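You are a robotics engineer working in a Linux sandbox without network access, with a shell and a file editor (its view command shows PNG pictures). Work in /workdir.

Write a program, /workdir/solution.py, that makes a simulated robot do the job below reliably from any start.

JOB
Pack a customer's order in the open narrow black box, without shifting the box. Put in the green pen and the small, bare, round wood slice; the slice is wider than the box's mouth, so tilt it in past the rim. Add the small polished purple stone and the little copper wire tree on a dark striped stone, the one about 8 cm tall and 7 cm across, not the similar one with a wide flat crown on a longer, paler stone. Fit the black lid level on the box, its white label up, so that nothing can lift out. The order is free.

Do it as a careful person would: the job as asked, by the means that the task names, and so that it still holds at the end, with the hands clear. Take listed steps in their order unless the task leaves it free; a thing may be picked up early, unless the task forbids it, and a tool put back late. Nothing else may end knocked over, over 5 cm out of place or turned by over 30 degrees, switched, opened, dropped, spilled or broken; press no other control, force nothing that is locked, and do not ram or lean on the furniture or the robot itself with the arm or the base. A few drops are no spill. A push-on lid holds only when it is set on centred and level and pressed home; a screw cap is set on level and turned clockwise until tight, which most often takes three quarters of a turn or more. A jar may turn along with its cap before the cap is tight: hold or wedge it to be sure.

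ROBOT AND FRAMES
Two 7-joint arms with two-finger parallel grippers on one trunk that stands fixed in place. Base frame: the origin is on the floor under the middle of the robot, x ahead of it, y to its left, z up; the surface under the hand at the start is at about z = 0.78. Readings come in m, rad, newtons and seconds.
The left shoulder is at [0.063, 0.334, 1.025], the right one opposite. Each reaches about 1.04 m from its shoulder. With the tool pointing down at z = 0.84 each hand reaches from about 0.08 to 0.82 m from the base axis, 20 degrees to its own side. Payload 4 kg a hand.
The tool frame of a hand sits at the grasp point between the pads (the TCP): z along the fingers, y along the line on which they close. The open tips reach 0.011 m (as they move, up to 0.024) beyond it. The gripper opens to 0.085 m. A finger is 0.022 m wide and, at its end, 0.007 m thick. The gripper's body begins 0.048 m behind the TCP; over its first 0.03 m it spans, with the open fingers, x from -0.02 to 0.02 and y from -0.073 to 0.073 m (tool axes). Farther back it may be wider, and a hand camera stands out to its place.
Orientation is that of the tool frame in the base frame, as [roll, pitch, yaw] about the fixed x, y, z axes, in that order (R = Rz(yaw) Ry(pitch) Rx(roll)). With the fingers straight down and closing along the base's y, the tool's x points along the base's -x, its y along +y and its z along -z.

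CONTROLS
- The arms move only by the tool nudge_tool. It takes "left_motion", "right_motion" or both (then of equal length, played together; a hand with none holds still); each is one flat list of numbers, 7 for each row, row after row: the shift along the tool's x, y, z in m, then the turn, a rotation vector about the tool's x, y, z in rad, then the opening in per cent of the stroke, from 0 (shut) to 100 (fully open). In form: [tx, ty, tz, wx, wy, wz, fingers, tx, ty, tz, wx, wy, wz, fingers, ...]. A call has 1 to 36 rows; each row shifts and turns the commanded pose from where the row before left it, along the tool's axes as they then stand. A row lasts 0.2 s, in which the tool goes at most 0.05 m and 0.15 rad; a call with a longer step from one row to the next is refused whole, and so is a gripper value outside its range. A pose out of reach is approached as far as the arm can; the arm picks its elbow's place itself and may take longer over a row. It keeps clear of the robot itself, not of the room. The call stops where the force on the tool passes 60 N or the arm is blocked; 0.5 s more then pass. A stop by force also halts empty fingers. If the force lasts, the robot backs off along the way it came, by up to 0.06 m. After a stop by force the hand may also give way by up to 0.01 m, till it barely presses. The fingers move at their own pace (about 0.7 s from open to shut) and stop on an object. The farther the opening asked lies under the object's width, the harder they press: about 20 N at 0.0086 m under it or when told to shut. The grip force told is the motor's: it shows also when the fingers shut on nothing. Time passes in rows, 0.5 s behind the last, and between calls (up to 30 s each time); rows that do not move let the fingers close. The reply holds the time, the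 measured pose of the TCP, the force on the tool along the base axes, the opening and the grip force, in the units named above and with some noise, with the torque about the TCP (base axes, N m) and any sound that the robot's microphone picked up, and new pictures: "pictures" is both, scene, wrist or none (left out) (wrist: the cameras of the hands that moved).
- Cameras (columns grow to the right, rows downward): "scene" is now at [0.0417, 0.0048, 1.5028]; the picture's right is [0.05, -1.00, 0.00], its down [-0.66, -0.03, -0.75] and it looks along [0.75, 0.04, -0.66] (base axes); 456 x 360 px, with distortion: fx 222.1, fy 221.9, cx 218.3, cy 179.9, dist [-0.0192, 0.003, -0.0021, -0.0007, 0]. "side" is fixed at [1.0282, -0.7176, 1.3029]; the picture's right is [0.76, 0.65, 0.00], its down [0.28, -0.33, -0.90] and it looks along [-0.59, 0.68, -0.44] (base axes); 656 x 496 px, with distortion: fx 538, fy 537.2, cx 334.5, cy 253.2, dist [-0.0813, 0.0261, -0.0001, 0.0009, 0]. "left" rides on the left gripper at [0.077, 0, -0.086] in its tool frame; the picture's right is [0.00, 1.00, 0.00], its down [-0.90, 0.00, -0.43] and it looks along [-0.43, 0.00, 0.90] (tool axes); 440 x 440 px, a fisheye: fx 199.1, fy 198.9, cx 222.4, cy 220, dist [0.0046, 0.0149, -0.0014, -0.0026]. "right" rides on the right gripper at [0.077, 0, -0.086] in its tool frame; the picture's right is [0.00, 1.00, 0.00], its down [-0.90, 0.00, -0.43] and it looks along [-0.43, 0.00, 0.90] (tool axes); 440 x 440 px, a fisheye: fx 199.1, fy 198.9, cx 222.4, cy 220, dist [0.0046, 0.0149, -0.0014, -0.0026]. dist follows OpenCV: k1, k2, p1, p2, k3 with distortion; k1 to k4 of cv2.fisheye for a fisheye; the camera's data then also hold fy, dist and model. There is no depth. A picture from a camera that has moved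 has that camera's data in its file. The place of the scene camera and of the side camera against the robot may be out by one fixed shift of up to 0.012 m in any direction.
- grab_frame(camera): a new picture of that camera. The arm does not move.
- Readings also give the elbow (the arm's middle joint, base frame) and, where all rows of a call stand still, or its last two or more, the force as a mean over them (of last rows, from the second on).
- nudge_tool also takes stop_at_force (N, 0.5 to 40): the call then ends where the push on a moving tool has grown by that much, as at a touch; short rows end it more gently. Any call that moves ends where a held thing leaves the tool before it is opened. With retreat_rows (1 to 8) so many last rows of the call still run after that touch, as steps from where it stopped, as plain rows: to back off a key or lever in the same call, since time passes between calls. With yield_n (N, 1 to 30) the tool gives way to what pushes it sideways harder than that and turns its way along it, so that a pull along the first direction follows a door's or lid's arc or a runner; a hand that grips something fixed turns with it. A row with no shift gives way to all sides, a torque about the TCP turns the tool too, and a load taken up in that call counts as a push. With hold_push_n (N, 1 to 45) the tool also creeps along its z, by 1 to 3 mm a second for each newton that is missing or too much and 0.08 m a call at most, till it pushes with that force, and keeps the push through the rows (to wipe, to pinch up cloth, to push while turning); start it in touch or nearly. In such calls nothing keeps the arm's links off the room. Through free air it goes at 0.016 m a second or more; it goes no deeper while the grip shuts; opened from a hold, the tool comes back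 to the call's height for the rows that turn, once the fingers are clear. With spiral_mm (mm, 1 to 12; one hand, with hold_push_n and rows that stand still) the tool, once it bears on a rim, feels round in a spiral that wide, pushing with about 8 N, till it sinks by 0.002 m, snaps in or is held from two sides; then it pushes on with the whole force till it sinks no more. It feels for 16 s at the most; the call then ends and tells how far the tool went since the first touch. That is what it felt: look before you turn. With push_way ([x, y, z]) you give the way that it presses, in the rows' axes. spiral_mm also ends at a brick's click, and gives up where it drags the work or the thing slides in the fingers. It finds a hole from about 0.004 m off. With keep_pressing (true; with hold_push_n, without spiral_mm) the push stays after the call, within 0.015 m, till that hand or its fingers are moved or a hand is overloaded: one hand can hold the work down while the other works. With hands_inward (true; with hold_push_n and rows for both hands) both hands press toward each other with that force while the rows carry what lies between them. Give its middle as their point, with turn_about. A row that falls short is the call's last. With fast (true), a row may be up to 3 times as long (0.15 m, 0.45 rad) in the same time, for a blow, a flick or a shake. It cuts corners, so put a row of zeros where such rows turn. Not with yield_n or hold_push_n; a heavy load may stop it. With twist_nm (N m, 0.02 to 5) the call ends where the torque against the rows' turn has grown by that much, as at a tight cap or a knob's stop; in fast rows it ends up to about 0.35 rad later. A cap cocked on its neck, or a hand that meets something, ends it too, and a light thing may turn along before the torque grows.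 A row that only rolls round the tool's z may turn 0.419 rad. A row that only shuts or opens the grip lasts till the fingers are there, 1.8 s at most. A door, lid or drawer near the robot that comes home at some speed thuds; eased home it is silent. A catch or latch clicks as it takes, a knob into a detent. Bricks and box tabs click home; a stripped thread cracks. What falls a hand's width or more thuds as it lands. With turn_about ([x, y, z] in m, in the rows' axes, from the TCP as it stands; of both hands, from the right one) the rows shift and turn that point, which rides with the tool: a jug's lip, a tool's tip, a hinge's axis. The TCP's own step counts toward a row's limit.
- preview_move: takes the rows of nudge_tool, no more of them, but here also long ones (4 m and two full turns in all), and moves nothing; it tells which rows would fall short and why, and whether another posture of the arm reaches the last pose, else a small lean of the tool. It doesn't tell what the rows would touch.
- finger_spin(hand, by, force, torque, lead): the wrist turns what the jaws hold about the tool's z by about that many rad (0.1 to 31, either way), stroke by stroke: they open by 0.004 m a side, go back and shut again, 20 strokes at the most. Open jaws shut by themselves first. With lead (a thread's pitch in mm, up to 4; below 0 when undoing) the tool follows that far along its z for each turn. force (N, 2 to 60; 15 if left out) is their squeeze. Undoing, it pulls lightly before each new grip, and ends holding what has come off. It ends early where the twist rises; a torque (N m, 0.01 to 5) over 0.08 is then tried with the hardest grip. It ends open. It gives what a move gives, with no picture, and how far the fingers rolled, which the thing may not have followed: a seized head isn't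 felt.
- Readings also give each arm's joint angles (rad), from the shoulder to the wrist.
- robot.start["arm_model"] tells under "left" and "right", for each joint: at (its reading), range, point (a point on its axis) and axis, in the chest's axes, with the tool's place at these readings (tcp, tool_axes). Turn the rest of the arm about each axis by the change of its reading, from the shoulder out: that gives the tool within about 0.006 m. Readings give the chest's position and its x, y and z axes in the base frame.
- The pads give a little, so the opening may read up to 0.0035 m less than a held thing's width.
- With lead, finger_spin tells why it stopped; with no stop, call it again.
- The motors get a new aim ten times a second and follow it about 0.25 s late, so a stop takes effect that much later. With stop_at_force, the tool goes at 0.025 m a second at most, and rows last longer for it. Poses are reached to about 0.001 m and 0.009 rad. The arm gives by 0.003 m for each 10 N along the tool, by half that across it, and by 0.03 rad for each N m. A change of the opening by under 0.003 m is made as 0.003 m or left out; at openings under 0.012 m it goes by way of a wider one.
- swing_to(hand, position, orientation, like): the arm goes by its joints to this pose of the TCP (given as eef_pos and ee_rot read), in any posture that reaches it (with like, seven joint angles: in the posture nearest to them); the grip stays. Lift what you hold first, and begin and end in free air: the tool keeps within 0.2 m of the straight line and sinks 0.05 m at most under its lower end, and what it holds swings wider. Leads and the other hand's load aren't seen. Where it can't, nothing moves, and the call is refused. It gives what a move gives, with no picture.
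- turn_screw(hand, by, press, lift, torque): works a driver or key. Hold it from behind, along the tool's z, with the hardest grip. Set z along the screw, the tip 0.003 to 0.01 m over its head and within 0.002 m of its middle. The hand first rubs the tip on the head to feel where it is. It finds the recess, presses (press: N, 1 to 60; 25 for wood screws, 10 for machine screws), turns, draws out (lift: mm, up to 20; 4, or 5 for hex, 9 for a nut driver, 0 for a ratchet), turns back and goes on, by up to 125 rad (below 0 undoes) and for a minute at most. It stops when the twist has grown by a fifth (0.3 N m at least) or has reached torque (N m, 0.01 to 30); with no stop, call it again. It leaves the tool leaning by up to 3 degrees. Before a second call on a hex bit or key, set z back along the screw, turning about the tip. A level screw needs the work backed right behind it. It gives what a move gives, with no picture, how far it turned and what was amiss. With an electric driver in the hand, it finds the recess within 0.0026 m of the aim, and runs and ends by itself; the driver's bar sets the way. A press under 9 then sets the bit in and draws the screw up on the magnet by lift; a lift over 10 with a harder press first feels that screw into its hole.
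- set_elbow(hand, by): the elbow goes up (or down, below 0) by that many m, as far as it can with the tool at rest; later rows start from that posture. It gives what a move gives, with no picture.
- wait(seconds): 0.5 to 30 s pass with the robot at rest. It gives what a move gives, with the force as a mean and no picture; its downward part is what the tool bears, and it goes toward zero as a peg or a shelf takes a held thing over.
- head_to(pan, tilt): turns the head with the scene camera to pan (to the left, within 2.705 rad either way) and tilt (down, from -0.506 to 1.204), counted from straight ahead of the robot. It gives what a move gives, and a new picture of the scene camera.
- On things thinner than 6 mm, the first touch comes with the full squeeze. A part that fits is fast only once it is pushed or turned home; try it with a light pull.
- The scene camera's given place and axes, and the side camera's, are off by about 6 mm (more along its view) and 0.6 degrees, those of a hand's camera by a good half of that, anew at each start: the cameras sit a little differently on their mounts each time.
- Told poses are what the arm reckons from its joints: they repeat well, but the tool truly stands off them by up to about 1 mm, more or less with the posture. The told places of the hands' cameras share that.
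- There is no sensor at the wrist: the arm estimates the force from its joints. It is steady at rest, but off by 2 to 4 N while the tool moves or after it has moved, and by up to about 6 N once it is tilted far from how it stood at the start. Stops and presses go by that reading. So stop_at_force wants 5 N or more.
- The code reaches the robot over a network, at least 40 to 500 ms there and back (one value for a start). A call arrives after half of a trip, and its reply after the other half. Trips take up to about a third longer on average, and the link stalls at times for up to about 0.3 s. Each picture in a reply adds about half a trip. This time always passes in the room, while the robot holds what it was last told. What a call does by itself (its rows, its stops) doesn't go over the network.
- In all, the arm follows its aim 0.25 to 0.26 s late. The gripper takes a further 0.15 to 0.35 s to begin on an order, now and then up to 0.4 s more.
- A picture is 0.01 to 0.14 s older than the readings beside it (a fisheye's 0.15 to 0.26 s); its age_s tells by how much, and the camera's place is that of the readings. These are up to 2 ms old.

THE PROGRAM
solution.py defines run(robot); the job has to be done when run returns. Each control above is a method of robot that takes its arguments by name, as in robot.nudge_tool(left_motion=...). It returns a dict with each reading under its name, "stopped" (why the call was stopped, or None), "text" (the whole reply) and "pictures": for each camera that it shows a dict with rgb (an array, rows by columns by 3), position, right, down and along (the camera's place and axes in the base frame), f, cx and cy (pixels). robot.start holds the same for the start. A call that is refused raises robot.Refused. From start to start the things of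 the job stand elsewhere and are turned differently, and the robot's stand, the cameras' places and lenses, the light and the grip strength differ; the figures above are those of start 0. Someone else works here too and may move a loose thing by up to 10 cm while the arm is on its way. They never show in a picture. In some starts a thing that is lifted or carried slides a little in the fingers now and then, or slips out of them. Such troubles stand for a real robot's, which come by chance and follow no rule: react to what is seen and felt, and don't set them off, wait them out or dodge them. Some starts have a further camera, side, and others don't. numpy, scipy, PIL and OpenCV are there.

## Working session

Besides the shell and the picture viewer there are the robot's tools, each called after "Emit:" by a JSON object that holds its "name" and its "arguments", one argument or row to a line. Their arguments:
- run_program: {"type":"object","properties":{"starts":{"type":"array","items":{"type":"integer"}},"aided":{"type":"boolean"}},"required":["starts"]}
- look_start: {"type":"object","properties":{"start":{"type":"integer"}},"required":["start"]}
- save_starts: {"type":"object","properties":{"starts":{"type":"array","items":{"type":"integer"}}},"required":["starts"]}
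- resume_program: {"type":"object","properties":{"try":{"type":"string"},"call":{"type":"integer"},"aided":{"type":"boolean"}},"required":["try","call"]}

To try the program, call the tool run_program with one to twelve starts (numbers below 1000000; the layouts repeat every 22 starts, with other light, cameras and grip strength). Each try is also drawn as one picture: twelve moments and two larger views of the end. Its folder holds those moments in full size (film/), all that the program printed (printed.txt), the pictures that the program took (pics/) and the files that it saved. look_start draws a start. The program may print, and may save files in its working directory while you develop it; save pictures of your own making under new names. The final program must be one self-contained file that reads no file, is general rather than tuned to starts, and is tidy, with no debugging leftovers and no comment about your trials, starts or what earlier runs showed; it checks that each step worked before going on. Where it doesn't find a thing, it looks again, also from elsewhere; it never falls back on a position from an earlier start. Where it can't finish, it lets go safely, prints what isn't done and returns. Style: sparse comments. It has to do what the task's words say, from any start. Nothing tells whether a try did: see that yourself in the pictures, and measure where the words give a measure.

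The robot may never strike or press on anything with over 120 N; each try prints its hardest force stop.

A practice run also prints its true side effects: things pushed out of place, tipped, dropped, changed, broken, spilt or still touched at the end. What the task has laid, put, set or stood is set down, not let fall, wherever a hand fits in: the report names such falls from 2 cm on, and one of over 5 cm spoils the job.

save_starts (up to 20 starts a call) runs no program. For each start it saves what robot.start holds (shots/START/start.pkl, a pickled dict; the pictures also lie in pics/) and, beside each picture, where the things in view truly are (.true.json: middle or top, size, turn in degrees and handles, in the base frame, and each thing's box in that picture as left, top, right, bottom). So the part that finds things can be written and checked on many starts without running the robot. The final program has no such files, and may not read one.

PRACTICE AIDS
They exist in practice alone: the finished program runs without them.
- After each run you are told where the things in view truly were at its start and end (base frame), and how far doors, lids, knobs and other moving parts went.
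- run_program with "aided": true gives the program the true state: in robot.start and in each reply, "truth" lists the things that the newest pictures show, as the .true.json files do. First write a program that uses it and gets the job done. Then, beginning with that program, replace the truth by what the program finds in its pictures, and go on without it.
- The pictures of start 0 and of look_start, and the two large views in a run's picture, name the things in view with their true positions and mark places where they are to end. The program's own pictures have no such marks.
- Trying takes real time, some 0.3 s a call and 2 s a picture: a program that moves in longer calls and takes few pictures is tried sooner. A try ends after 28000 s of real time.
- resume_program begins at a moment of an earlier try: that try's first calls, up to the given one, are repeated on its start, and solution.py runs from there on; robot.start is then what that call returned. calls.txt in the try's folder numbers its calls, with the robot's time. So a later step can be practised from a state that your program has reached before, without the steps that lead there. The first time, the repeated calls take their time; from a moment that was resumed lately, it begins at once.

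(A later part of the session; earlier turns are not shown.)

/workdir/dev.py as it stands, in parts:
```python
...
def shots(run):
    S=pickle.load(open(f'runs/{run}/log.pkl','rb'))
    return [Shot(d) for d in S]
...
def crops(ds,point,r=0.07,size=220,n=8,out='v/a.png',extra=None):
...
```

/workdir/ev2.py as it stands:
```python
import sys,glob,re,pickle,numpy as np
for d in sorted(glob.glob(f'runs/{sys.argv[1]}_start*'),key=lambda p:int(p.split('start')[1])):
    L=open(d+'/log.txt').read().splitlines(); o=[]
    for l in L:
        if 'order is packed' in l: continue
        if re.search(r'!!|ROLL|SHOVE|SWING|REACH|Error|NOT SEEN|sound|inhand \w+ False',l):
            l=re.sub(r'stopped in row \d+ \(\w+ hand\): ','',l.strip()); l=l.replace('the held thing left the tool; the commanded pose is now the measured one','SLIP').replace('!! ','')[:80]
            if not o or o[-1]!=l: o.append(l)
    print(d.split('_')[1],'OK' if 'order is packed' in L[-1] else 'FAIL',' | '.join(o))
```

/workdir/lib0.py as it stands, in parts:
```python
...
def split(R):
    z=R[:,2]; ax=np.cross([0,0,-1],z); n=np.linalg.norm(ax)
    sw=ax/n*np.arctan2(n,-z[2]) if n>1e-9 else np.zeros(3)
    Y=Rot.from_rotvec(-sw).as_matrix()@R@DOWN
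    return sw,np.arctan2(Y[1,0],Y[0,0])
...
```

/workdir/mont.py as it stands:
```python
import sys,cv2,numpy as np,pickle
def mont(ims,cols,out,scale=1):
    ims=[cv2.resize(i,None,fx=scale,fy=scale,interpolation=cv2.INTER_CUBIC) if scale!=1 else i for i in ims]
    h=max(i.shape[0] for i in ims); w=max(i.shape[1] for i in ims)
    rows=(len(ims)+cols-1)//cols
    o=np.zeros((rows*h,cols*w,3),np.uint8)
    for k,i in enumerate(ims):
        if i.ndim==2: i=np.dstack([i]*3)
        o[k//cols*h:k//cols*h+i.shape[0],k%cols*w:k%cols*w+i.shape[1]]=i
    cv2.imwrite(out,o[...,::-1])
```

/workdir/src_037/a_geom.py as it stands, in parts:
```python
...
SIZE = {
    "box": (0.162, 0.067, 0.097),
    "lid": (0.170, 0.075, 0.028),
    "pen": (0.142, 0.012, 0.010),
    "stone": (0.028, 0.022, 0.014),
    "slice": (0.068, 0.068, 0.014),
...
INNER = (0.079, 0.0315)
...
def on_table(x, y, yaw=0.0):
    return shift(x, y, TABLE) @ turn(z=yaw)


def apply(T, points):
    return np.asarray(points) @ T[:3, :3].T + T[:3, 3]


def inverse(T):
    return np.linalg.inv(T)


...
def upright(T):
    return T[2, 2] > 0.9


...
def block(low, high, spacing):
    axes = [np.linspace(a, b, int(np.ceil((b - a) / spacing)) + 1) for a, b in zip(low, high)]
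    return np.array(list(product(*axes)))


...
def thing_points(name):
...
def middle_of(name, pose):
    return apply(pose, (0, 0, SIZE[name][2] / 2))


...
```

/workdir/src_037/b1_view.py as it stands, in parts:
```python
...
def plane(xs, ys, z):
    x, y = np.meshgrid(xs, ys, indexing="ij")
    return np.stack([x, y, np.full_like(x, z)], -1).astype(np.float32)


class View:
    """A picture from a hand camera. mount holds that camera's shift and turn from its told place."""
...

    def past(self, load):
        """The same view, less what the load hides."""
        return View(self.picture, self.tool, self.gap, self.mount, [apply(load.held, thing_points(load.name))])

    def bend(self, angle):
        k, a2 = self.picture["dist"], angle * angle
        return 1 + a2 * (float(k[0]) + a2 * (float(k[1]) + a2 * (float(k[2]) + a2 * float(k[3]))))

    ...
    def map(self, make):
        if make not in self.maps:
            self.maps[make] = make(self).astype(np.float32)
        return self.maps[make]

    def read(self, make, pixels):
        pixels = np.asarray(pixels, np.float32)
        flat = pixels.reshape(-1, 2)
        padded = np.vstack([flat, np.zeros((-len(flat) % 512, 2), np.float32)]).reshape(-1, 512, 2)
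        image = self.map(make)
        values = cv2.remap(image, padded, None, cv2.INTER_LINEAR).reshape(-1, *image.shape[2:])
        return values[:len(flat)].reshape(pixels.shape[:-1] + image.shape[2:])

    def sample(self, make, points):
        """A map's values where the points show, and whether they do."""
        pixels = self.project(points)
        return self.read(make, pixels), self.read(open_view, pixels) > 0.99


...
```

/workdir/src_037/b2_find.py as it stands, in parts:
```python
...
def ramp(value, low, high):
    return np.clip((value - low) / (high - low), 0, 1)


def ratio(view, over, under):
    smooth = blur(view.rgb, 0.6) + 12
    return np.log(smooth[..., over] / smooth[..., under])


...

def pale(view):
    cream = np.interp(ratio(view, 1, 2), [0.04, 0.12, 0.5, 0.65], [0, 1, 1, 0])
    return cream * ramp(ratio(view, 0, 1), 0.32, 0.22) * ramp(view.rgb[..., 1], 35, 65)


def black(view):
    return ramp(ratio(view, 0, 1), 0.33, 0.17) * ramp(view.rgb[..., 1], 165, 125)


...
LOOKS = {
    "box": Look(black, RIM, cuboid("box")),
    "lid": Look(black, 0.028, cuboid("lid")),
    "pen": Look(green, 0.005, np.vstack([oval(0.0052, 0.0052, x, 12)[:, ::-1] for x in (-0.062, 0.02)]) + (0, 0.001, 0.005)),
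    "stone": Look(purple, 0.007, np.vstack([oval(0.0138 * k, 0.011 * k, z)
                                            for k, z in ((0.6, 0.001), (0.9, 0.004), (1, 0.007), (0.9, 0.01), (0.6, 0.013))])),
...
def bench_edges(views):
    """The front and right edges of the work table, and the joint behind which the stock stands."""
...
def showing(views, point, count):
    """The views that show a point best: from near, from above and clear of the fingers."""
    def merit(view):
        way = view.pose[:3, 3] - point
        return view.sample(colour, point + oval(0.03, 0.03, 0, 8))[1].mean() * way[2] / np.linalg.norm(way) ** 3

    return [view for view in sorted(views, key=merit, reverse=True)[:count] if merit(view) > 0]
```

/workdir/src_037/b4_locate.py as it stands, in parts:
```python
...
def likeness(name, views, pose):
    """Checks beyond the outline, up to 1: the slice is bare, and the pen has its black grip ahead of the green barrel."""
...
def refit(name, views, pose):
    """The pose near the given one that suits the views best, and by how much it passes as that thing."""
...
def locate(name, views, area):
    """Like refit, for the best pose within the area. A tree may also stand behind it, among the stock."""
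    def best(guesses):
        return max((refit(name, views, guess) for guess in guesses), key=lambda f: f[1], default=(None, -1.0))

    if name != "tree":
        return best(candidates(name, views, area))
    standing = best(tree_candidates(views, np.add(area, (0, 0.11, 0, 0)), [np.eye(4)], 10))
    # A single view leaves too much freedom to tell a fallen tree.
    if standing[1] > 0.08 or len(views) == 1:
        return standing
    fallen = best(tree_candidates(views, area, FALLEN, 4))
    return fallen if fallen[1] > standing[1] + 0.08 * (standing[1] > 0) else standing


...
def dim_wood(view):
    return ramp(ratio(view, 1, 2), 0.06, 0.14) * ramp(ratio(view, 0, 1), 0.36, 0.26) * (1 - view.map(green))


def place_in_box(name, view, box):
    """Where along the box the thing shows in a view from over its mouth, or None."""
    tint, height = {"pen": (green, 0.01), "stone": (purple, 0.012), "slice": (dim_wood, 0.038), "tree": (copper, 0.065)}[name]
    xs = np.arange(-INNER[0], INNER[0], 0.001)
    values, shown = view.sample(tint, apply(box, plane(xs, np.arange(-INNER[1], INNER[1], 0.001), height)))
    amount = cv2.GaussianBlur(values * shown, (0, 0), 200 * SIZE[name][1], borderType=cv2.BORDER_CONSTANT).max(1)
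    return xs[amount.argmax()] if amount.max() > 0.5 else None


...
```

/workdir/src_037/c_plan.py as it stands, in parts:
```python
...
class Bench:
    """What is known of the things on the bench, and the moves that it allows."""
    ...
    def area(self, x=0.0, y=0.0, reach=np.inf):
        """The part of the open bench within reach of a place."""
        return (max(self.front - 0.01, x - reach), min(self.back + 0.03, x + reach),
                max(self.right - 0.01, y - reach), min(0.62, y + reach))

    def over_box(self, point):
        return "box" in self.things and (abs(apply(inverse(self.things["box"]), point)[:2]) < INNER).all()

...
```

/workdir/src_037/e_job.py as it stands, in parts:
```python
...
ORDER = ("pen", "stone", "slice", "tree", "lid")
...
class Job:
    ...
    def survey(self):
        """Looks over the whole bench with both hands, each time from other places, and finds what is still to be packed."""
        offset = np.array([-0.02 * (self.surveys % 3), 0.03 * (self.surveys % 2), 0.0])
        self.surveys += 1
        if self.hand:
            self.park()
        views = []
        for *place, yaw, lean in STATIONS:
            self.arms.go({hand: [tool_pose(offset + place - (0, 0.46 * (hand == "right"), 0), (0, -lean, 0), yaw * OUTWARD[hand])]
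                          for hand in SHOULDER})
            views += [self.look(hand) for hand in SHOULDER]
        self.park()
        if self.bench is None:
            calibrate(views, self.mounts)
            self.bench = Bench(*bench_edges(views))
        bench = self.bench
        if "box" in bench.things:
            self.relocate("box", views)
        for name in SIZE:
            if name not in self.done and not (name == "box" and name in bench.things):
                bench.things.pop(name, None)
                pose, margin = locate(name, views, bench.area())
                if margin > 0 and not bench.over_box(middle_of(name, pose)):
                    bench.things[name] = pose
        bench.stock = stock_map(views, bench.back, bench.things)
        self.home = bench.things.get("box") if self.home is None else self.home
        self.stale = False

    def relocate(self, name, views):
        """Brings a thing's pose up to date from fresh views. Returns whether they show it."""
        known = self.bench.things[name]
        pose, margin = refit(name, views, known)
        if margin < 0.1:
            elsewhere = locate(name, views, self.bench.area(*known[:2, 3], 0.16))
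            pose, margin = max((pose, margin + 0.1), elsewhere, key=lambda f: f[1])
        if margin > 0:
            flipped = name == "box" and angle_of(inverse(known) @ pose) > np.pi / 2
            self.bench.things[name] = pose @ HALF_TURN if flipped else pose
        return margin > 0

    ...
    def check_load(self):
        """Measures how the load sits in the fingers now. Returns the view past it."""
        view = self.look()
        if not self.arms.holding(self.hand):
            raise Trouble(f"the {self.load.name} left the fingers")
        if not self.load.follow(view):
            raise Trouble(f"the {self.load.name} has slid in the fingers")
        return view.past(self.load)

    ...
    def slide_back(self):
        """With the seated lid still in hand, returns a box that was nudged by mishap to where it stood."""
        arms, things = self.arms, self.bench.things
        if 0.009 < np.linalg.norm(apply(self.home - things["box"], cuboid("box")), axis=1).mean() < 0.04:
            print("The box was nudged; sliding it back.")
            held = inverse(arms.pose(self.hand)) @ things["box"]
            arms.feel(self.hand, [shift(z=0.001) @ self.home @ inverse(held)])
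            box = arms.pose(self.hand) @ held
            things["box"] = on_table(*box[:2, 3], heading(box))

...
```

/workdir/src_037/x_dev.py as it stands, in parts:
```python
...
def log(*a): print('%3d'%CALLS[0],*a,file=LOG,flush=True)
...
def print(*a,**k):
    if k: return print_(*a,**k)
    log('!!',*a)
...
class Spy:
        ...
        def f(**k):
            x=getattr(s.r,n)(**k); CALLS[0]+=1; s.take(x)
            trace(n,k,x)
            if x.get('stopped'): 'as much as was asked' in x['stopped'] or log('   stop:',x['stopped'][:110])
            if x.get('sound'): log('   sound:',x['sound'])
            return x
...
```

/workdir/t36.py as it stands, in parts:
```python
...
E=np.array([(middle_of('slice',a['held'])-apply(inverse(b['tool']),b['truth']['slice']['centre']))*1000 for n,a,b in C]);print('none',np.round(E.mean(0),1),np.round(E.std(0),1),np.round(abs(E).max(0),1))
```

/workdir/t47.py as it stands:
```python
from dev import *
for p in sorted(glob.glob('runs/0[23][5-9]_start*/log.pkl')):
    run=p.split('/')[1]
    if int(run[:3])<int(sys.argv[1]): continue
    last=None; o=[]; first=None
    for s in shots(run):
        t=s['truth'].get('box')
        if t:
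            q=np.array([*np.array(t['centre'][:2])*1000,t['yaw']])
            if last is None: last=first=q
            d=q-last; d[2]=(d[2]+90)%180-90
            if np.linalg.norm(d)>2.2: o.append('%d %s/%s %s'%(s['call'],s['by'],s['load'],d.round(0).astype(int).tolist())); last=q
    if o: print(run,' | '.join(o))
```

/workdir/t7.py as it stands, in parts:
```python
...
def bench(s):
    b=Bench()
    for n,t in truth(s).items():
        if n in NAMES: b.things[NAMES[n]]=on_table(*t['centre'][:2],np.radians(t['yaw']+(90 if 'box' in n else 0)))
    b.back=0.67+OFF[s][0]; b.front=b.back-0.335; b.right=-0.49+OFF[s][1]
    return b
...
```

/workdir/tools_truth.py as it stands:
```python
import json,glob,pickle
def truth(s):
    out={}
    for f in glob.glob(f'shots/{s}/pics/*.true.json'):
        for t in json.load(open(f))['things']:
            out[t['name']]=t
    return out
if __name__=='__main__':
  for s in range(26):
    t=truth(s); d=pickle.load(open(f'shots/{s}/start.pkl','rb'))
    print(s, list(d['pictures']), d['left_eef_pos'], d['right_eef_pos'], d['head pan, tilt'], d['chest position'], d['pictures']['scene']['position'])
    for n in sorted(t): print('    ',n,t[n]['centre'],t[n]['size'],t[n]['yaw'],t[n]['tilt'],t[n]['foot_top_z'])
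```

```bash
cd /workdir && python3 ev2.py 037; python3 t47.py 37; grep -h " on q" runs/037_*/log.txt | grep -o "tree \[[^|]*"
```

```text
start41 OK 
start42 OK 51 stone: the stone has moved
start43 OK 
start44 OK 
start45 OK 
start46 OK 66 slice: the slice is not where it was | 99   in_box slice NOT SEEN False [-74.3, -92.3, 7.0] | 99 slice: the slice is not to be seen
start47 OK 50 stone: the stone is not where it was
start48 OK 
start49 OK 51 stone: the stone is not where it was | 119   ROLL -18 -1
start50 OK 130 The box was nudged; sliding it back.
start51 OK 50 stone: the stone has moved
start52 OK 35   SWING left
037_start43 63 look_into_box/None [-1, 3, 1]
037_start44 142 check_load/lid [-1, -2, 0]
037_start45 79 look_into_box/None [3, -2, 1]
037_start46 62 look_into_box/None [-2, 1, 0] | 160 look_into_box/None [8, -5, 3]
037_start49 100 look_into_box/None [-2, -1, -1] | 124 look_into_box/None [2, -4, 1]
037_start50 63 look_into_box/None [0, -3, 0] | 80 look_into_box/None [0, -2, -1] | 113 look_into_box/None [0, -5, 3] | 130 check_load/lid [1, -2, 0] | 134 press_lid/None [-1, 9, -1]
037_start51 70 look_into_box/None [-1, 2, 0]
037_start52 134 check_load/lid [-3, -3, 0]
tree [-38, 7] t15 z[0.782, 0.881] 
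tree [-37, -6] t4 z[0.791, 0.875] 
tree [42, 4] t6 z[0.79, 0.875] 
tree [-39, -5] t4 z[0.791, 0.876] 
tree [-40, -5] t6 z[0.786, 0.873] 
tree [34, 2] t3 z[0.791, 0.875] 
tree [-39, -1] t8 z[0.787, 0.876] 
tree [37, 4] t10 z[0.787, 0.876] 
tree [36, 2] t2 z[0.792, 0.874] 
tree [-36, -1] t0 z[0.784, 0.863] 
tree [-40, 6] t9 z[0.788, 0.878] 
tree [-36, -1] t6 z[0.788, 0.875] 
```

```bash
cd /workdir && sed -n '20,200p' runs/037_start46/log.txt | cut -c1-250; grep -B3 -A8 "^11[0-3]" runs/037_start50/log.txt | cut -c1-250 | head -30
```

```text
 58   release stone bottom 13.4 gap 0.022
 62   see box True true off [0.6, -1.7, -0.5] -0.5° tilt 0/0
 62   in_box stone True -49 [-48.6, -22.3, 17.0]
 62   in ['pen', 'stone'] pen [7, -4] t18 z[0.782, 0.795] | box [1, -2] t0 z[0.78, 0.877] | stone [-49, -22] t112 z[0.781, 0.814]
 62 PICK slice right cost 4.4 via end -1 [ 0.637 -0.023] lean 0 w 68
 64   see slice True true off [2.7, -0.6, 0.0] -75.0° tilt 0/0
 66   see slice False true off [2.7, -0.6, 0.0] -75.0° tilt 0/0
 66 !! slice: the slice is not where it was
 97   see box True true off [0.4, -1.9, -0.5] 0.1° tilt 0/0
 97 survey [ 0.38   0.714 -0.428] {'box': [0.546, 0.051], 'lid': [0.458, 0.254], 'tree': [0.665, 0.094]}
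 99   see box True true off [0.6, -2.1, -0.5] -0.6° tilt 0/0
 99   in_box slice NOT SEEN False [-74.3, -92.3, 7.0]
 99 !! slice: the slice is not to be seen
130   see box True true off [0.2, -1.8, -0.5] 0.3° tilt 0/0
130 survey [ 0.38   0.714 -0.428] {'box': [0.546, 0.051], 'lid': [0.458, 0.254], 'slice': [0.636, -0.023], 'tree': [0.665, 0.094]}
130 PICK slice right cost 2.0 via end -1 [ 0.636 -0.023] lean 0 w 68
132   see slice True true off [2.6, -0.1, 0.0] -75.0° tilt 0/0
134   see slice True true off [2.0, -0.3, 0.0] -75.0° tilt 0/0
137   grasp True 0.0677 19.9
140   release slice bottom 0.8 gap 0.0677
143 PICK slice left cost 0.0 direct end -1 [ 0.59 -0.12] lean 55 w 68
146   see slice True true off [1.5, -0.6, 0.0] -74.0° tilt 0/0
148   see slice True true off [1.3, 0.1, 0.0] -74.0° tilt 0/0
151   grasp True 0.068 19.9
155   inhand slice True q 0.85 gap 0.0680 slid [0, 0, 0] 0° TRUE slide [1, 1, 1] tilt 61/62
155   see box True true off [1.1, 1.1, -0.5] 0.1° tilt 0/0
156   release slice bottom 5.1 gap 0.068
160   see box True true off [0.7, -1.6, -0.5] 0.3° tilt 0/0
160   in_box slice True -26 [-26.0, 6.7, 37.0]
160   in ['pen', 'slice', 'stone'] pen [8, 4] t0 z[0.784, 0.794] | box [1, -2] t0 z[0.78, 0.877] | slice [-26, 7] t60 z[0.772, 0.862] | stone [-47, -21] t105 z[0.78, 0.815]
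162   see box True true off [1.2, -1.5, -0.5] 0.2° tilt 0/0
162   in_box slice True -24 [-25.4, 6.8, 37.0]
162 PICK tree left cost 1.7 via end -1 [0.665 0.094] lean 17 w 45
165   see tree True true off [-0.5, 0.0, 0.5] -1.2° tilt 0/0
167   see tree True true off [-0.2, 0.3, 0.5] -2.5° tilt 0/0
170   grasp True 0.0454 20.1
173   release tree bottom 0.3 gap 0.0454
178   see box True true off [1.4, -1.7, -0.5] 0.3° tilt 0/0
178   in_box slice True -24 [-25.3, 6.6, 37.0]
178 PICK tree left cost 0.0 direct end -1 [0.62 0.2 ] lean 0 w 65
180   see tree True true off [-1.2, 0.1, 0.5] 0.9° tilt 0/0
182   see tree True true off [-1.2, 0.2, 0.5] -0.2° tilt 0/0
185   grasp True 0.0652 20.9
188   inhand tree True q 0.92 gap 0.0652 slid [0, 1, 0] 1° TRUE slide [1, -1, 0] tilt 9/9
188   see box True true off [0.7, -0.4, -0.5] 0.2° tilt 0/0
189   release tree bottom 13.5 gap 0.0652
193   see box True true off [1.0, -1.6, -0.5] -0.0° tilt 0/0
193   in_box tree True 33 [34.2, 2.6, 53.0]
193   in ['pen', 'slice', 'stone', 'tree'] pen [5, 5] t2 z[0.783, 0.795] | box [1, -2] t0 z[0.78, 0.877] | slice [-27, 7] t60 z[0.772, 0.861] | tree [34, 3] t3 z[0.791, 0.875] | stone [-47, -21] t105 z[0.78, 0.814]
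195   see box True true off [1.0, -1.9, -0.5] -0.0° tilt 0/0
195 PICK lid left cost 0.1 direct end -1 [0.458 0.254] lean 0 w 75
197   see lid True true off [0.7, -0.3, 0.0] -0.0° tilt 0/0
199   see lid True true off [0.6, -0.4, 0.0] -0.1° tilt 0/0
202   grasp True 0.0745 6.6
206   inhand lid True q 0.95 gap 0.0745 slid [0, 0, 0] 0° TRUE slide [-1, 0, 0] tilt 1/0
208   inhand lid True q 0.93 gap 0.0749 slid [0, 0, -1] 0° TRUE slide [-1, 1, -1] tilt 0/0
208   release lid bottom 72.5 gap 0.0749
219   pressed
219   on q 0.94 ['lid', 'pen', 'slice', 'stone', 'tree'] pen [5, 6] t2 z[0.783, 0.796] | box [0, -1] t0 z[0.78, 0.877] | slice [-27, 7] t60 z[0.772, 0.861] | tree [34, 2] t3 z[0.791, 0.875] | stone [-48, -20] t102 z[0.781, 0.814] | lid [0, -1] t0 z[0
220 !! The order is packed and the lid is on.
108   inhand tree True q 0.89 gap 0.0653 slid [1, 0, 0] 5° TRUE slide [-1, 0, 0] tilt 9/9
108   see box True true off [0.5, -1.6, -0.5] -0.3° tilt 0/0
109   release tree bottom 4.7 gap 0.0653
113   see box True true off [-0.1, -1.4, -0.5] -0.4° tilt 0/0
113   in_box tree True -36 [-37.1, -0.2, 44.0]
113   in ['pen', 'slice', 'stone', 'tree'] pen [-6, -25] t53 z[0.78, 0.796] | box [0, -1] t0 z[0.78, 0.877] | slice [32, 3] t53 z[0.776, 0.854] | tree [-37, 0] t0 z[0.784, 0.863] | stone [50, 5] t0 z[0.784, 0.798]
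116   see box True true off [-0.1, 0.2, -0.5] -0.0° tilt 0/0
116 PICK lid left cost 4.4 direct end 1 [0.651 0.421] lean 0 w 75
118   see lid True true off [-0.1, -0.6, 0.0] 0.5° tilt 0/0
120   see lid True true off [0.0, -1.2, 0.0] 0.7° tilt 0/0
123   grasp True 0.0744 5.9
128   inhand lid True q 0.83 gap 0.0744 slid [0, 0, 0] 0° TRUE slide [0, 0, 0] tilt 0/0
130   inhand lid True q 0.86 gap 0.0747 slid [0, -1, -1] 1° TRUE slide [0, 0, 0] tilt 0/0
130 !! The box was nudged; sliding it back.
```

```bash
cd /workdir && cat > t54.py <<'E'
from dev import *
S=shots('037_start46'); T=on_table(0.639,-0.023); c=middle_of('slice',T)
sv=[d for d in S if 67<d['call']<98]; V=[d['view'] for d in sv]; near=showing(V,c,4)
ds=[d for d in S if d['call'] in (64,66)]+[d for d,v in zip(sv,V) if v in near]
for d in ds:
    v=d['view']; P,m=refit('slice',[v],T); print(d['call'],(P[:2,3]*1000).round(1),round(m,2),round(likeness('slice',[v],T),2),v.sample(colour,apply(T,[(0,0,0.014),(0.02,0,0.014),(-0.02,0,0.014)]))[0].round().tolist())
print(refit('slice',V,T)[1])
a=crops(ds,c,r=0.09,size=230,n=6)
for d in ds: d['rgb']=np.uint8(np.dstack([pale(d['view'])*255]*3))
b=crops(ds,c,r=0.09,size=230,n=6); mont(a+b,6,'v/a.png')
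E
python3 t54.py
```

```text
64 [636.3 -22.4] 0.24 0.91 [[255.0, 255.0, 224.0], [255.0, 255.0, 234.0], [253.0, 254.0, 204.0]]
66 [635.4 -21.3] -0.45 0.15 [[254.0, 253.0, 254.0], [255.0, 255.0, 255.0], [255.0, 255.0, 225.0]]
75 [635.7 -21.7] 0.28 0.99 [[238.0, 209.0, 166.0], [252.0, 223.0, 183.0], [235.0, 208.0, 160.0]]
78 [647.  -25.2] -0.5 0.4 [[254.0, 254.0, 237.0], [255.0, 255.0, 247.0], [255.0, 255.0, 233.0]]
92 [637.6 -22.1] 0.27 0.99 [[248.0, 222.0, 175.0], [246.0, 222.0, 176.0], [237.0, 208.0, 162.0]]
95 [638.  -23.3] -0.13 0.75 [[219.0, 196.0, 166.0], [221.0, 198.0, 168.0], [20.0, 16.0, 14.0]]
-0.038142883473280875
```

View /workdir/v/a.png

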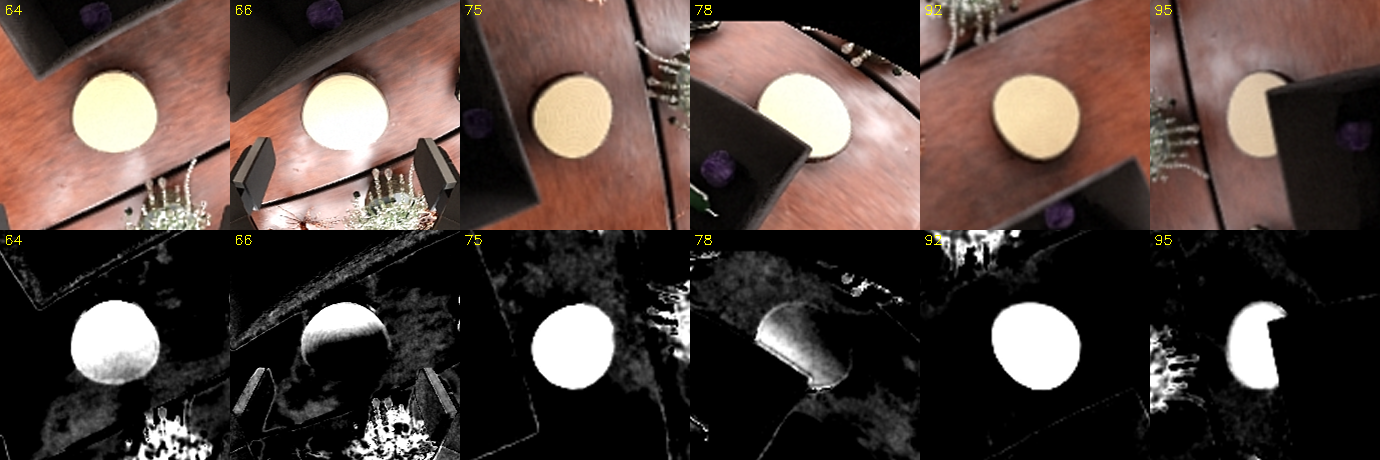

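```bash
cd /workdir && nproc && cat > t55.py <<'E'
from dev import *
import collections,multiprocessing as mp
old_pale=pale
def new_pale(view): return np.maximum(old_pale(view), ramp(view.rgb[...,1],240,252))
def job(run):
    S=shots(run); sv=[d for d in S if d['by']=='survey' or d['by']=='<listcomp>']; out=[]
    for k in range(0,len(sv),18):
        ds=sv[k:k+18]; V=[d['view'] for d in ds]
        if k==0: b=Bench(*bench_edges(V))
        tr={}
        for d in ds: tr.update(d['truth'])
        if 'box' not in tr: continue
        box,_=refit('box',V,on_table(*tr['box']['centre'][:2],np.radians(tr['box']['yaw']+90))); b.things={'box':box}
        W=[View(v.picture,v.tool,v.gap,v.mount,[apply(inverse(v.tool)@box,thing_points('box'))]) for v in V]
        for n in ('lid','pen','stone','slice','tree'):
            inside=n not in tr or b.over_box(tr[n]['centre']); row=[]
            for views,tint in ((V,old_pale),(W,new_pale)):
                LOOKS['slice']=LOOKS['slice']._replace(tint=tint); globals()['pale']=tint
                T,m=locate(n,views,b.area())
                if T is not None and b.over_box(middle_of(n,T)): m=-1
                e=-1 if inside or T is None else np.linalg.norm(middle_of(n,T)[:2]-tr[n]['centre'][:2])*1000
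                row+=[m,e]
            out.append((run,k//18,n,inside,*row))
    return out
if __name__=='__main__':
    cv2.setNumThreads(1)
    runs=[p.split('/')[1] for p in sorted(glob.glob('runs/0[23][5-9]_start*/log.pkl')) if int(p[5:8])>=27]
    R=sum(mp.Pool(os.cpu_count()).map(job,runs,1),[]); pickle.dump(R,open('v/m.pkl','wb'))
    for n in ('lid','pen','stone','slice','tree'):
        A=[r for r in R if r[2]==n and not r[3]]; B=[r for r in R if r[2]==n and r[3]]
        for i,l in ((4,'old'),(6,'new')):
            print(n,l,len(A),'low',np.round(sorted(r[i] for r in A)[:5],2),'mean %.2f'%np.mean([r[i] for r in A]),'err',np.round(sorted(r[i+1] for r in A)[-3:],1),'%.2f'%np.mean([r[i+1] for r in A]),'false',np.round(sorted(r[i] for r in B)[-3:],2))
E
time OMP_NUM_THREADS=1 OPENBLAS_NUM_THREADS=1 python3 t55.py
```

```text
2
Still running in the background as job /tmp/bash_jobs.1000/3366a72f95b6 (pid 11143).
```

```bash
J=/tmp/bash_jobs.1000/3366a72f95b6; ls $J; cat $J/rc 2>/dev/null; cat $J/stdout $J/stderr; ps aux | grep t55 | head -4
```

```text
pid
rc
stderr
stdout
waiter
0
2
lid old 129 low [0.04 0.05 0.05 0.07 0.08] mean 0.29 err [2.5 2.6 3.5] 0.93 false []
lid new 129 low [0.05 0.07 0.08 0.11 0.12] mean 0.30 err [2.5 2.5 3.5] 0.92 false []
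pen old 55 low [0.17 0.18 0.19 0.21 0.29] mean 0.33 err [2.3 2.4 2.6] 1.15 false [-1 -1 -1]
pen new 55 low [0.17 0.18 0.19 0.21 0.29] mean 0.33 err [2.3 2.4 2.6] 1.14 false [-1. -1. -1.]
stone old 73 low [0.15 0.17 0.2  0.21 0.22] mean 0.35 err [2.8 2.9 3.3] 1.34 false [-1. -1. -1.]
stone new 73 low [0.15 0.17 0.2  0.21 0.22] mean 0.35 err [2.8 2.9 3.3] 1.34 false [-1. -1. -1.]
slice old 80 low [-0.05  0.16  0.18  0.18  0.19] mean 0.37 err [3.7 4.  4. ] 1.61 false [-0.09 -0.07 -0.04]
slice new 80 low [0.18 0.19 0.23 0.23 0.3 ] mean 0.38 err [3.7 4.  4. ] 1.64 false [-0.07 -0.03 -0.02]
tree old 84 low [0.08 0.08 0.09 0.09 0.09] mean 0.17 err [2.9 3.  3.3] 1.10 false [0.01 0.01 0.01]
tree new 84 low [0.08 0.08 0.09 0.09 0.09] mean 0.17 err [2.8 2.9 2.9] 1.09 false [0.02 0.03 0.04]

real	12m41.240s
user	25m5.505s
sys	0m2.652s
agent    11175  0.0  0.0   4320  2648 ?        S    16:04   0:00 grep t55
```

```bash
cd /workdir && python3 - <<'E'
p='src/b2_find.py'; s=open(p).read()
old=s[s.index("def pale(view)"):s.index("def black(view)")]
new='''def pale(view):
    """The cream of bare wood, which burns out to white beside something dark."""
    cream = np.interp(ratio(view, 1, 2), [0.04, 0.12, 0.5, 0.65], [0, 1, 1, 0])
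    level = view.rgb[..., 1]
    return np.maximum(cream * ramp(ratio(view, 0, 1), 0.32, 0.22) * ramp(level, 35, 65), ramp(level, 240, 252))


'''
open(p,'w').write(s.replace(old,new))
p='src/b1_view.py'; s=open(p).read()
old=s[s.index("    def past(self, load)"):s.index("    def bend(")]
new='''    def past(self, name, pose):
        """The same view, less what the thing at that pose hides."""
        return View(self.picture, self.tool, self.gap, self.mount, [apply(inverse(self.tool) @ pose, thing_points(name))])

'''
open(p,'w').write(s.replace(old,new))
p='src/e_job.py'; s=open(p).read()
s=s.replace("return view.past(self.load)","return view.past(self.load.name, view.tool @ self.load.held)")
s=s.replace("if 0.009 < np.linalg","if 0.007 < np.linalg")
open(p,'w').write(s)
E
cat > t56.py <<'E'
from dev import *
R=pickle.load(open('v/m.pkl','rb')); ims=[]
for n in ('tree','slice'):
  for r in sorted([r for r in R if r[2]==n and r[3]],key=lambda r:-r[6])[:6]:
    S=shots(r[0]); sv=[d for d in S if d['by'] in('survey','<listcomp>')]; b=Bench(*bench_edges([d['view'] for d in sv[:18]]))
    ds=sv[18*r[1]:18*r[1]+18]; box=ds[0]['things'].get('box'); W=[d['view'].past('box',box) for d in ds]
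    T,m=locate(n,W,b.area())
    if T is None: continue
    print(n,r[0],r[1],round(r[4],2),round(m,2),T[:3,3].round(3),upright(T),'back',round(b.back,3),'box',box[:2,3].round(3))
    c=middle_of(n,T); near=showing(W,c,1); ims+=crops([d for d,v in zip(ds,W) if v in near],c,r=0.07,size=220,extra=lambda d:[(apply(T,thing_points(n)[::3]),(0,255,0))])
mont(ims,6,'v/a.png')
print([ (r[0],r[1],round(r[6],2)) for r in sorted([r for r in R if r[2]=='tree' and not r[3]],key=lambda r:r[6])[:10]])
E
python3 t56.py
```

```text
tree 028_start23 1 -1 0.04 [ 0.75  -0.364  0.814] False back 0.716 box [0.49  0.283]
tree 028_start27 5 -1 0.03 [ 0.823 -0.346  0.812] False back 0.766 box [0.627 0.003]
tree 028_start27 11 -1 0.02 [ 0.822 -0.344  0.809] False back 0.766 box [0.626 0.003]
tree 028_start23 4 -1 0.02 [ 0.758 -0.372  0.808] False back 0.716 box [0.49  0.282]
tree 028_start27 10 -1 0.02 [ 0.824 -0.343  0.81 ] False back 0.766 box [0.628 0.003]
tree 028_start23 5 -1 0.02 [ 0.772 -0.074  0.82 ] False back 0.716 box [0.49  0.283]
slice 028_start19 8 -0.04 -0.02 [0.755 0.603 0.78 ] True back 0.716 box [0.555 0.088]
slice 028_start19 14 -0.07 -0.03 [0.755 0.603 0.78 ] True back 0.716 box [0.555 0.088]
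slice 028_start19 5 -0.12 -0.07 [0.754 0.603 0.78 ] True back 0.716 box [0.555 0.088]
slice 028_start19 2 -0.09 -0.08 [0.755 0.603 0.78 ] True back 0.716 box [0.555 0.088]
slice 028_start19 11 -0.13 -0.08 [0.754 0.603 0.78 ] True back 0.716 box [0.555 0.088]
slice 028_start19 4 -0.14 -0.1 [0.754 0.603 0.78 ] True back 0.716 box [0.555 0.088]
[('029_start38', 0, np.float64(0.08)), ('029_start38', 1, np.float64(0.08)), ('028_start27', 0, np.float64(0.09)), ('037_start49', 0, np.float64(0.09)), ('037_start49', 1, np.float64(0.09)), ('027_start20', 0, np.float64(0.09)), ('029_start36', 1, np.float64(0.09)), ('027_start27', 0, np.float64(0.09)), ('037_start47', 0, np.float64(0.09)), ('029_start32', 2, np.float64(0.09))]
```

View /workdir/v/a.png

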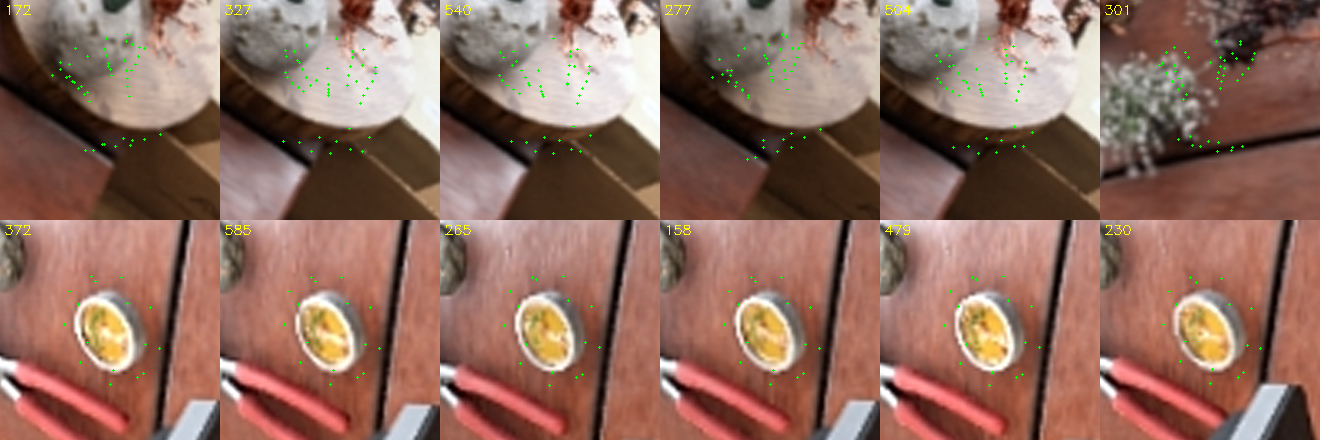

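```bash
cd /workdir && cat > t57.py <<'E'
from dev import *
import collections
def amount(name,view,box):
    tint, height = {"pen": (green, 0.01), "stone": (purple, 0.012), "slice": (dim_wood, 0.038), "tree": (copper, 0.065)}[name]
    xs = np.arange(-INNER[0], INNER[0], 0.001)
    values, shown = view.sample(tint, apply(box, plane(xs, np.arange(-INNER[1], INNER[1], 0.001), height)))
    return cv2.GaussianBlur(values * shown, (0, 0), 200 * SIZE[name][1], borderType=cv2.BORDER_CONSTANT).max()
A=collections.defaultdict(list); OFF=collections.defaultdict(list)
_fo=fit_outline
def fit_outline(look,*a):
    m,q=_fo(look,*a); LAST[:]=[m[-1]*1000,q]; return m,q
LAST=[0,0]
for p in sorted(glob.glob('runs/0[23][5-9]_start*/log.pkl')):
    run=p.split('/')[1]
    if int(run[:3])<26: continue
    S=shots(run)
    for s in S:
        if s['by']=='look_into_box' and 'box' in s['truth']:
            t=s['truth']['box']; box=on_table(*t['centre'][:2],np.radians(t['yaw']+90)); v=s['view']
            ins=[n for n in ('pen','stone','slice','tree') if n not in s['things'] ]
            for n in ('pen','stone','slice','tree'):
                if n not in ins: A[n,False].append((round(float(amount(n,v,box)),2),run,s['call']))
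                elif n==ins[-1]: A[n,True].append((round(float(amount(n,v,box)),2),run,s['call']))
        if s['by']=='pick' and not s['load']:
            for n in ('slice','lid','stone','pen'):
                if n in s['things'] and n in s['truth'] and np.linalg.norm(s['tool'][:2,3]-s['things'][n][:2,3])<0.07:
                    P,m=refit(n,[s['view']],s['things'][n])
                    if m>0: OFF[n].append(LAST[0])
    V=[d['view'] for d in S[:18]]
    for n,T in S[18]['things'].items():
        if n!='tree': refit(n,V,T); OFF[n+' survey'].append(LAST[0])
for k in sorted(A): print(k,len(A[k]),sorted(A[k],reverse=not k[1])[:4])
for n in OFF: print(n,len(OFF[n]),np.percentile(OFF[n],[0,5,50,95,100]).round(2))
S=shots('028_start19'); sv=[d for d in S if d['by'] in('survey','<listcomp>')]; print(refit('slice',[d['view'] for d in sv[144:162]],on_table(0.755,0.603))[1],LAST)
E
python3 t57.py
```

```text
('pen', True) 61 [(0.98, '027_start26', 45), (0.98, '037_start45', 62), (0.99, '026_start1', 62), (0.99, '026_start11', 45)]
('slice', False) 121 [(0.72, '026_start9', 46), (0.34, '026_start9', 63), (0.32, '037_start51', 70), (0.32, '035_start7', 63)]
('slice', True) 174 [(0.1, '037_start46', 99), (0.54, '026_start15', 136), (0.55, '026_start15', 138), (0.65, '029_start38', 145)]
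('stone', False) 64 [(0.16, '026_start5', 47), (0.15, '028_start19', 47), (0.15, '027_start29', 110), (0.14, '037_start43', 46)]
('stone', True) 60 [(0.76, '027_start22', 63), (0.82, '027_start26', 61), (0.86, '028_start26', 137), (0.88, '029_start31', 63)]
('tree', False) 295 [(0.51, '037_start42', 108), (0.45, '035_start7', 99), (0.43, '035_start7', 80), (0.42, '035_start7', 82)]
('tree', True) 161 [(0.75, '028_start19', 102), (0.75, '028_start19', 327), (0.76, '028_start19', 397), (0.77, '027_start18', 142)]
pen 145 [0. 0. 0. 0. 0.]
stone 147 [0. 0. 0. 0. 0.]
slice 163 [0. 0. 0. 0. 0.]
lid 162 [0. 0. 0. 0. 0.]
box survey 61 [0. 0. 0. 0. 0.]
lid survey 60 [0. 0. 0. 0. 0.]
pen survey 60 [0. 0. 0. 0. 0.]
stone survey 61 [0. 0. 0. 0. 0.]
slice survey 61 [0. 0. 0. 0. 0.]
-0.0322541711665576 [0, 0]
```

```bash
cd /workdir && sed -i 's/^LAST=\[0,0\]/LAST=[0,0]; import dev; dev.fit_outline=fit_outline/' t57.py && python3 t57.py | tail -10; cat > t58.py <<'E'
from dev import *
ds=[[d for d in shots(r) if d['call']==c][0] for r,c in (('026_start9',46),('026_start9',63),('037_start51',70),('026_start15',136),('029_start38',145),('037_start42',108))]
pt=lambda d:np.array(d['truth']['box']['centre'])
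for d in ds: d['raw']=d['rgb']; d['rgb']=np.uint8(255*(d['raw']/255)**0.55)
a=crops(ds,pt,r=0.14,size=250,n=6)
for k,d in enumerate(ds):
    d['rgb']=d['raw']; d['rgb']=np.uint8(np.dstack([(copper if k==5 else dim_wood)(d['view'])*255]*3))
b=crops(ds,pt,r=0.14,size=250,n=6); mont(a+b,6,'v/a.png')
E
python3 t58.py
```

```text
pen 145 [-1.03 -0.81 -0.17  0.19  0.38]
stone 147 [-0.92 -0.31  0.01  0.88  1.33]
slice 163 [-0.21 -0.15  0.07  0.44  0.98]
lid 162 [-1.44 -1.31 -0.25 -0.06  0.05]
box survey 61 [-1.03 -0.97 -0.64 -0.21 -0.16]
lid survey 60 [-0.4  -0.34 -0.22 -0.14 -0.03]
pen survey 60 [-0.97 -0.89 -0.19  0.05  0.13]
stone survey 61 [-0.59 -0.38 -0.05  0.27  0.33]
slice survey 61 [0.05 0.1  0.3  0.57 0.65]
-0.0322541711665576 [np.float64(-1.9050508618787043), np.float64(0.7777777777777778)]
```

View /workdir/v/a.png

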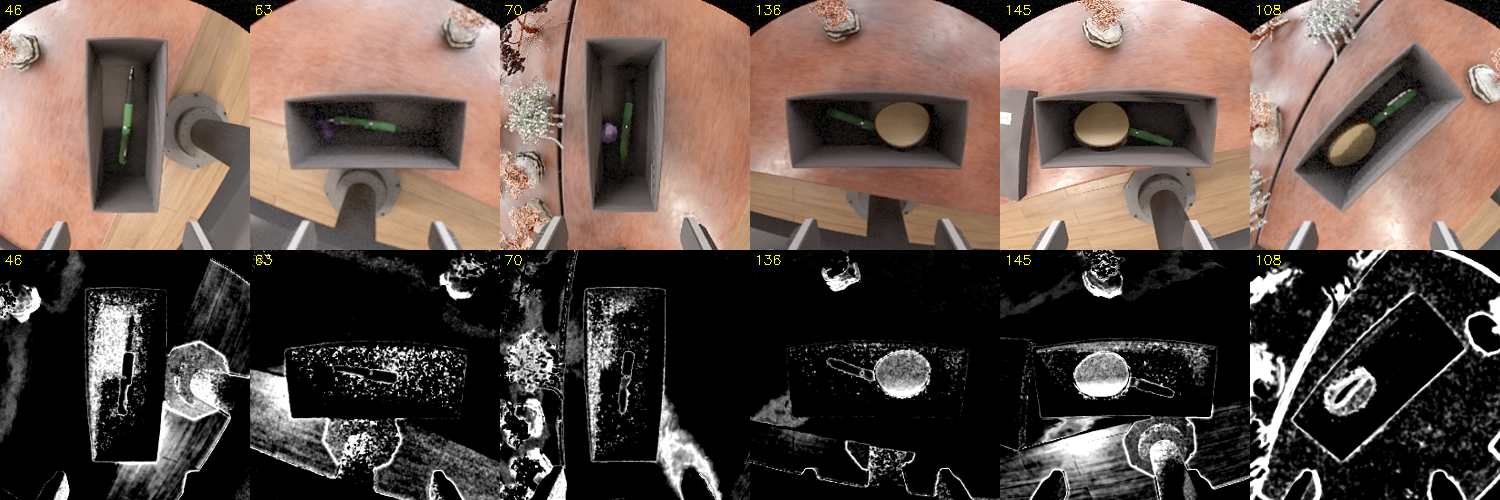

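```bash
cd /workdir && cat > t59.py <<'E'
from dev import *
import collections
C=[]
for p in sorted(glob.glob('runs/0[23][5-9]_start*/log.pkl')):
    run=p.split('/')[1]
    if int(run[:3])<26: continue
    for s in shots(run):
        if s['by']=='look_into_box' and 'box' in s['truth']:
            t=s['truth']['box']; box=on_table(*t['centre'][:2],np.radians(t['yaw']+90)); tr=s['truth']
            ins={n:apply(inverse(box),tr[n]['centre']) for n in ('pen','stone','slice','tree') if n in tr and (abs(apply(inverse(box),tr[n]['centre'])[:2])<INNER).all()}
            C.append((run,s['call'],s['view'],box,ins,set(s['things'])))
def amount(tint,height,width,view,box):
    xs = np.arange(-INNER[0], INNER[0], 0.001)
    values, shown = view.sample(tint, apply(box, plane(xs, np.arange(-INNER[1], INNER[1], 0.001), height)))
    a=cv2.GaussianBlur(values * shown, (0, 0), 200 * width, borderType=cv2.BORDER_CONSTANT).max(1); return a.max(),xs[a.argmax()]
def test(name,tint,h):
    P=[];N=[];E=[]
    for run,c,v,box,ins,things in C:
        a,x=amount(tint,h,SIZE[name][1],v,box); v.maps.pop(tint)
        if name in ins: P.append((round(float(a),2),run[1:],c)); E.append(abs(x-ins[name][0])*1000)
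        elif name in things: N.append((round(float(a),2),run[1:],c))
    print(len(P),sorted(P)[:3],len(N),sorted(N)[-3:],'err %.1f %.1f'%(np.mean(E),np.max(E)))
if __name__=='__main__':
    G=np.array([[v.sample(lambda v:ratio(v,a,b),apply(box,ins['slice']+block((-0.008,-0.004,0),(0.008,0.004,0),0.004)))[0].mean() for a,b in((1,2),(0,1))] for r,c,v,box,ins,_ in C if 'slice' in ins])
    print(np.percentile(G,[0,2,10,50,90,98,100],axis=0).round(2).T)
    test('slice',dim_wood,0.038)
    for lo,hi,rg in ((0.12,0.22,0.46),(0.15,0.25,0.46),(0.18,0.28,0.46),(0.15,0.25,0.40)):
        print(lo,hi,rg,end=' '); test('slice',lambda view:ramp(ratio(view, 1, 2), lo, hi) * ramp(ratio(view, 0, 1), rg, rg-0.1) * (1 - view.map(green)),0.038)
    test('tree',copper,0.065)
E
python3 t59.py
```

```text
[[0.32 0.32 0.33 0.38 0.42 0.46 0.47]
 [0.14 0.15 0.19 0.24 0.29 0.31 0.32]]
334 [(0.54, '26_start15', 136), (0.55, '26_start15', 138), (0.58, '26_start15', 155)] 121 [(0.32, '37_start51', 70), (0.34, '26_start9', 63), (0.72, '26_start9', 46)] err 1.6 7.6
0.12 0.22 0.46 334 [(0.75, '35_start7', 114), (0.75, '35_start7', 116), (0.77, '26_start11', 185)] 121 [(0.07, '29_start38', 87), (0.07, '37_start52', 69), (0.14, '26_start9', 46)] err 1.2 4.6
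0.15 0.25 0.46 334 [(0.71, '35_start7', 116), (0.72, '35_start7', 114), (0.75, '29_start33', 126)] 121 [(0.05, '37_start51', 45), (0.05, '37_start52', 69), (0.06, '29_start38', 87)] err 1.1 4.6
0.18 0.28 0.46 334 [(0.69, '35_start7', 114), (0.69, '35_start7', 116), (0.73, '26_start11', 185)] 121 [(0.04, '29_start38', 87), (0.04, '37_start51', 45), (0.04, '37_start52', 69)] err 1.2 4.6
0.15 0.25 0.4 334 [(0.69, '35_start7', 114), (0.69, '35_start7', 116), (0.73, '29_start33', 124)] 121 [(0.05, '37_start51', 45), (0.05, '37_start52', 69), (0.06, '29_start38', 87)] err 1.3 5.6
161 [(0.75, '28_start19', 102), (0.75, '28_start19', 327), (0.76, '28_start19', 397)] 295 [(0.43, '35_start7', 80), (0.45, '35_start7', 99), (0.51, '37_start42', 108)] err 2.1 6.1
```

```bash
cd /workdir && python3 - <<'E'
p='src/b4_locate.py'; s=open(p).read()
s=s.replace("ramp(ratio(view, 1, 2), 0.06, 0.14) * ramp(ratio(view, 0, 1), 0.36, 0.26)","ramp(ratio(view, 1, 2), 0.13, 0.23) * ramp(ratio(view, 0, 1), 0.46, 0.36)")
s=s.replace("if amount.max() > 0.5 else None",'if amount.max() > (0.62 if name == "tree" else 0.4) else None')
s=s.replace('''    def best(guesses):
        return max((refit(name, views, guess) for guess in guesses), key=lambda f: f[1], default=(None, -1.0))
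''','''    def best(guesses):
        fits = (refit(name, views, guess) for guess in guesses)
        likely = (f for f in fits if upright(f[0]) or middle_of(name, f[0])[0] < area[1] - 0.01)
        return max(likely, key=lambda f: f[1], default=(None, -1.0))
''').replace("A tree may also stand behind it, among the stock.","Only a standing tree may be behind it, among the stock.")
open(p,'w').write(s)
p='src/e_job.py'; s=open(p).read()
old=s[s.index('        if "box" in bench.things:\n            self.relocate("box", views)'):s.index("        bench.stock = stock_map")]
new='''        if "box" in bench.things:
            self.relocate("box", views)
        else:
            self.search("box", views)
        clear = [view.past("box", bench.things["box"]) for view in views] if "box" in bench.things else views
        for name in ORDER:
            if name not in self.done:
                self.search(name, clear)
'''
s=s.replace(old,new)
s=s.replace('''    def relocate(self, name, views):''','''    def search(self, name, views):
        self.bench.things.pop(name, None)
        pose, margin = locate(name, views, self.bench.area())
        if margin > 0 and not self.bench.over_box(middle_of(name, pose)):
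            self.bench.things[name] = pose

    def relocate(self, name, views):''')
open(p,'w').write(s)
E
./build.sh; sed -n 38,85p src/e_job.py
```

```text
        hand = hand or self.hand
        picture = self.robot.grab_frame(camera=hand)["pictures"][hand]
        return View(picture, self.arms.pose(hand), self.arms.gap(hand), self.mounts[hand])

    def survey(self):
        """Looks over the whole bench with both hands, each time from other places, and finds what is still to be packed."""
        offset = np.array([-0.02 * (self.surveys % 3), 0.03 * (self.surveys % 2), 0.0])
        self.surveys += 1
        if self.hand:
            self.park()
        views = []
        for *place, yaw, lean in STATIONS:
            self.arms.go({hand: [tool_pose(offset + place - (0, 0.46 * (hand == "right"), 0), (0, -lean, 0), yaw * OUTWARD[hand])]
                          for hand in SHOULDER})
            views += [self.look(hand) for hand in SHOULDER]
        self.park()
        if self.bench is None:
            calibrate(views, self.mounts)
            self.bench = Bench(*bench_edges(views))
        bench = self.bench
        if "box" in bench.things:
            self.relocate("box", views)
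        else:
            self.search("box", views)
        clear = [view.past("box", bench.things["box"]) for view in views] if "box" in bench.things else views
        for name in ORDER:
            if name not in self.done:
                self.search(name, clear)
        bench.stock = stock_map(views, bench.back, bench.things)
        self.home = bench.things.get("box") if self.home is None else self.home
        self.stale = False

    def search(self, name, views):
        self.bench.things.pop(name, None)
        pose, margin = locate(name, views, self.bench.area())
        if margin > 0 and not self.bench.over_box(middle_of(name, pose)):
            self.bench.things[name] = pose

    def relocate(self, name, views):
        """Brings a thing's pose up to date from fresh views. Returns whether they show it."""
        known = self.bench.things[name]
        pose, margin = refit(name, views, known)
        if margin < 0.1:
            elsewhere = locate(name, views, self.bench.area(*known[:2, 3], 0.16))
            pose, margin = max((pose, margin + 0.1), elsewhere, key=lambda f: f[1])
        if margin > 0:
            flipped = name == "box" and angle_of(inverse(known) @ pose) > np.pi / 2
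            self.bench.things[name] = pose @ HALF_TURN if flipped else pose
```

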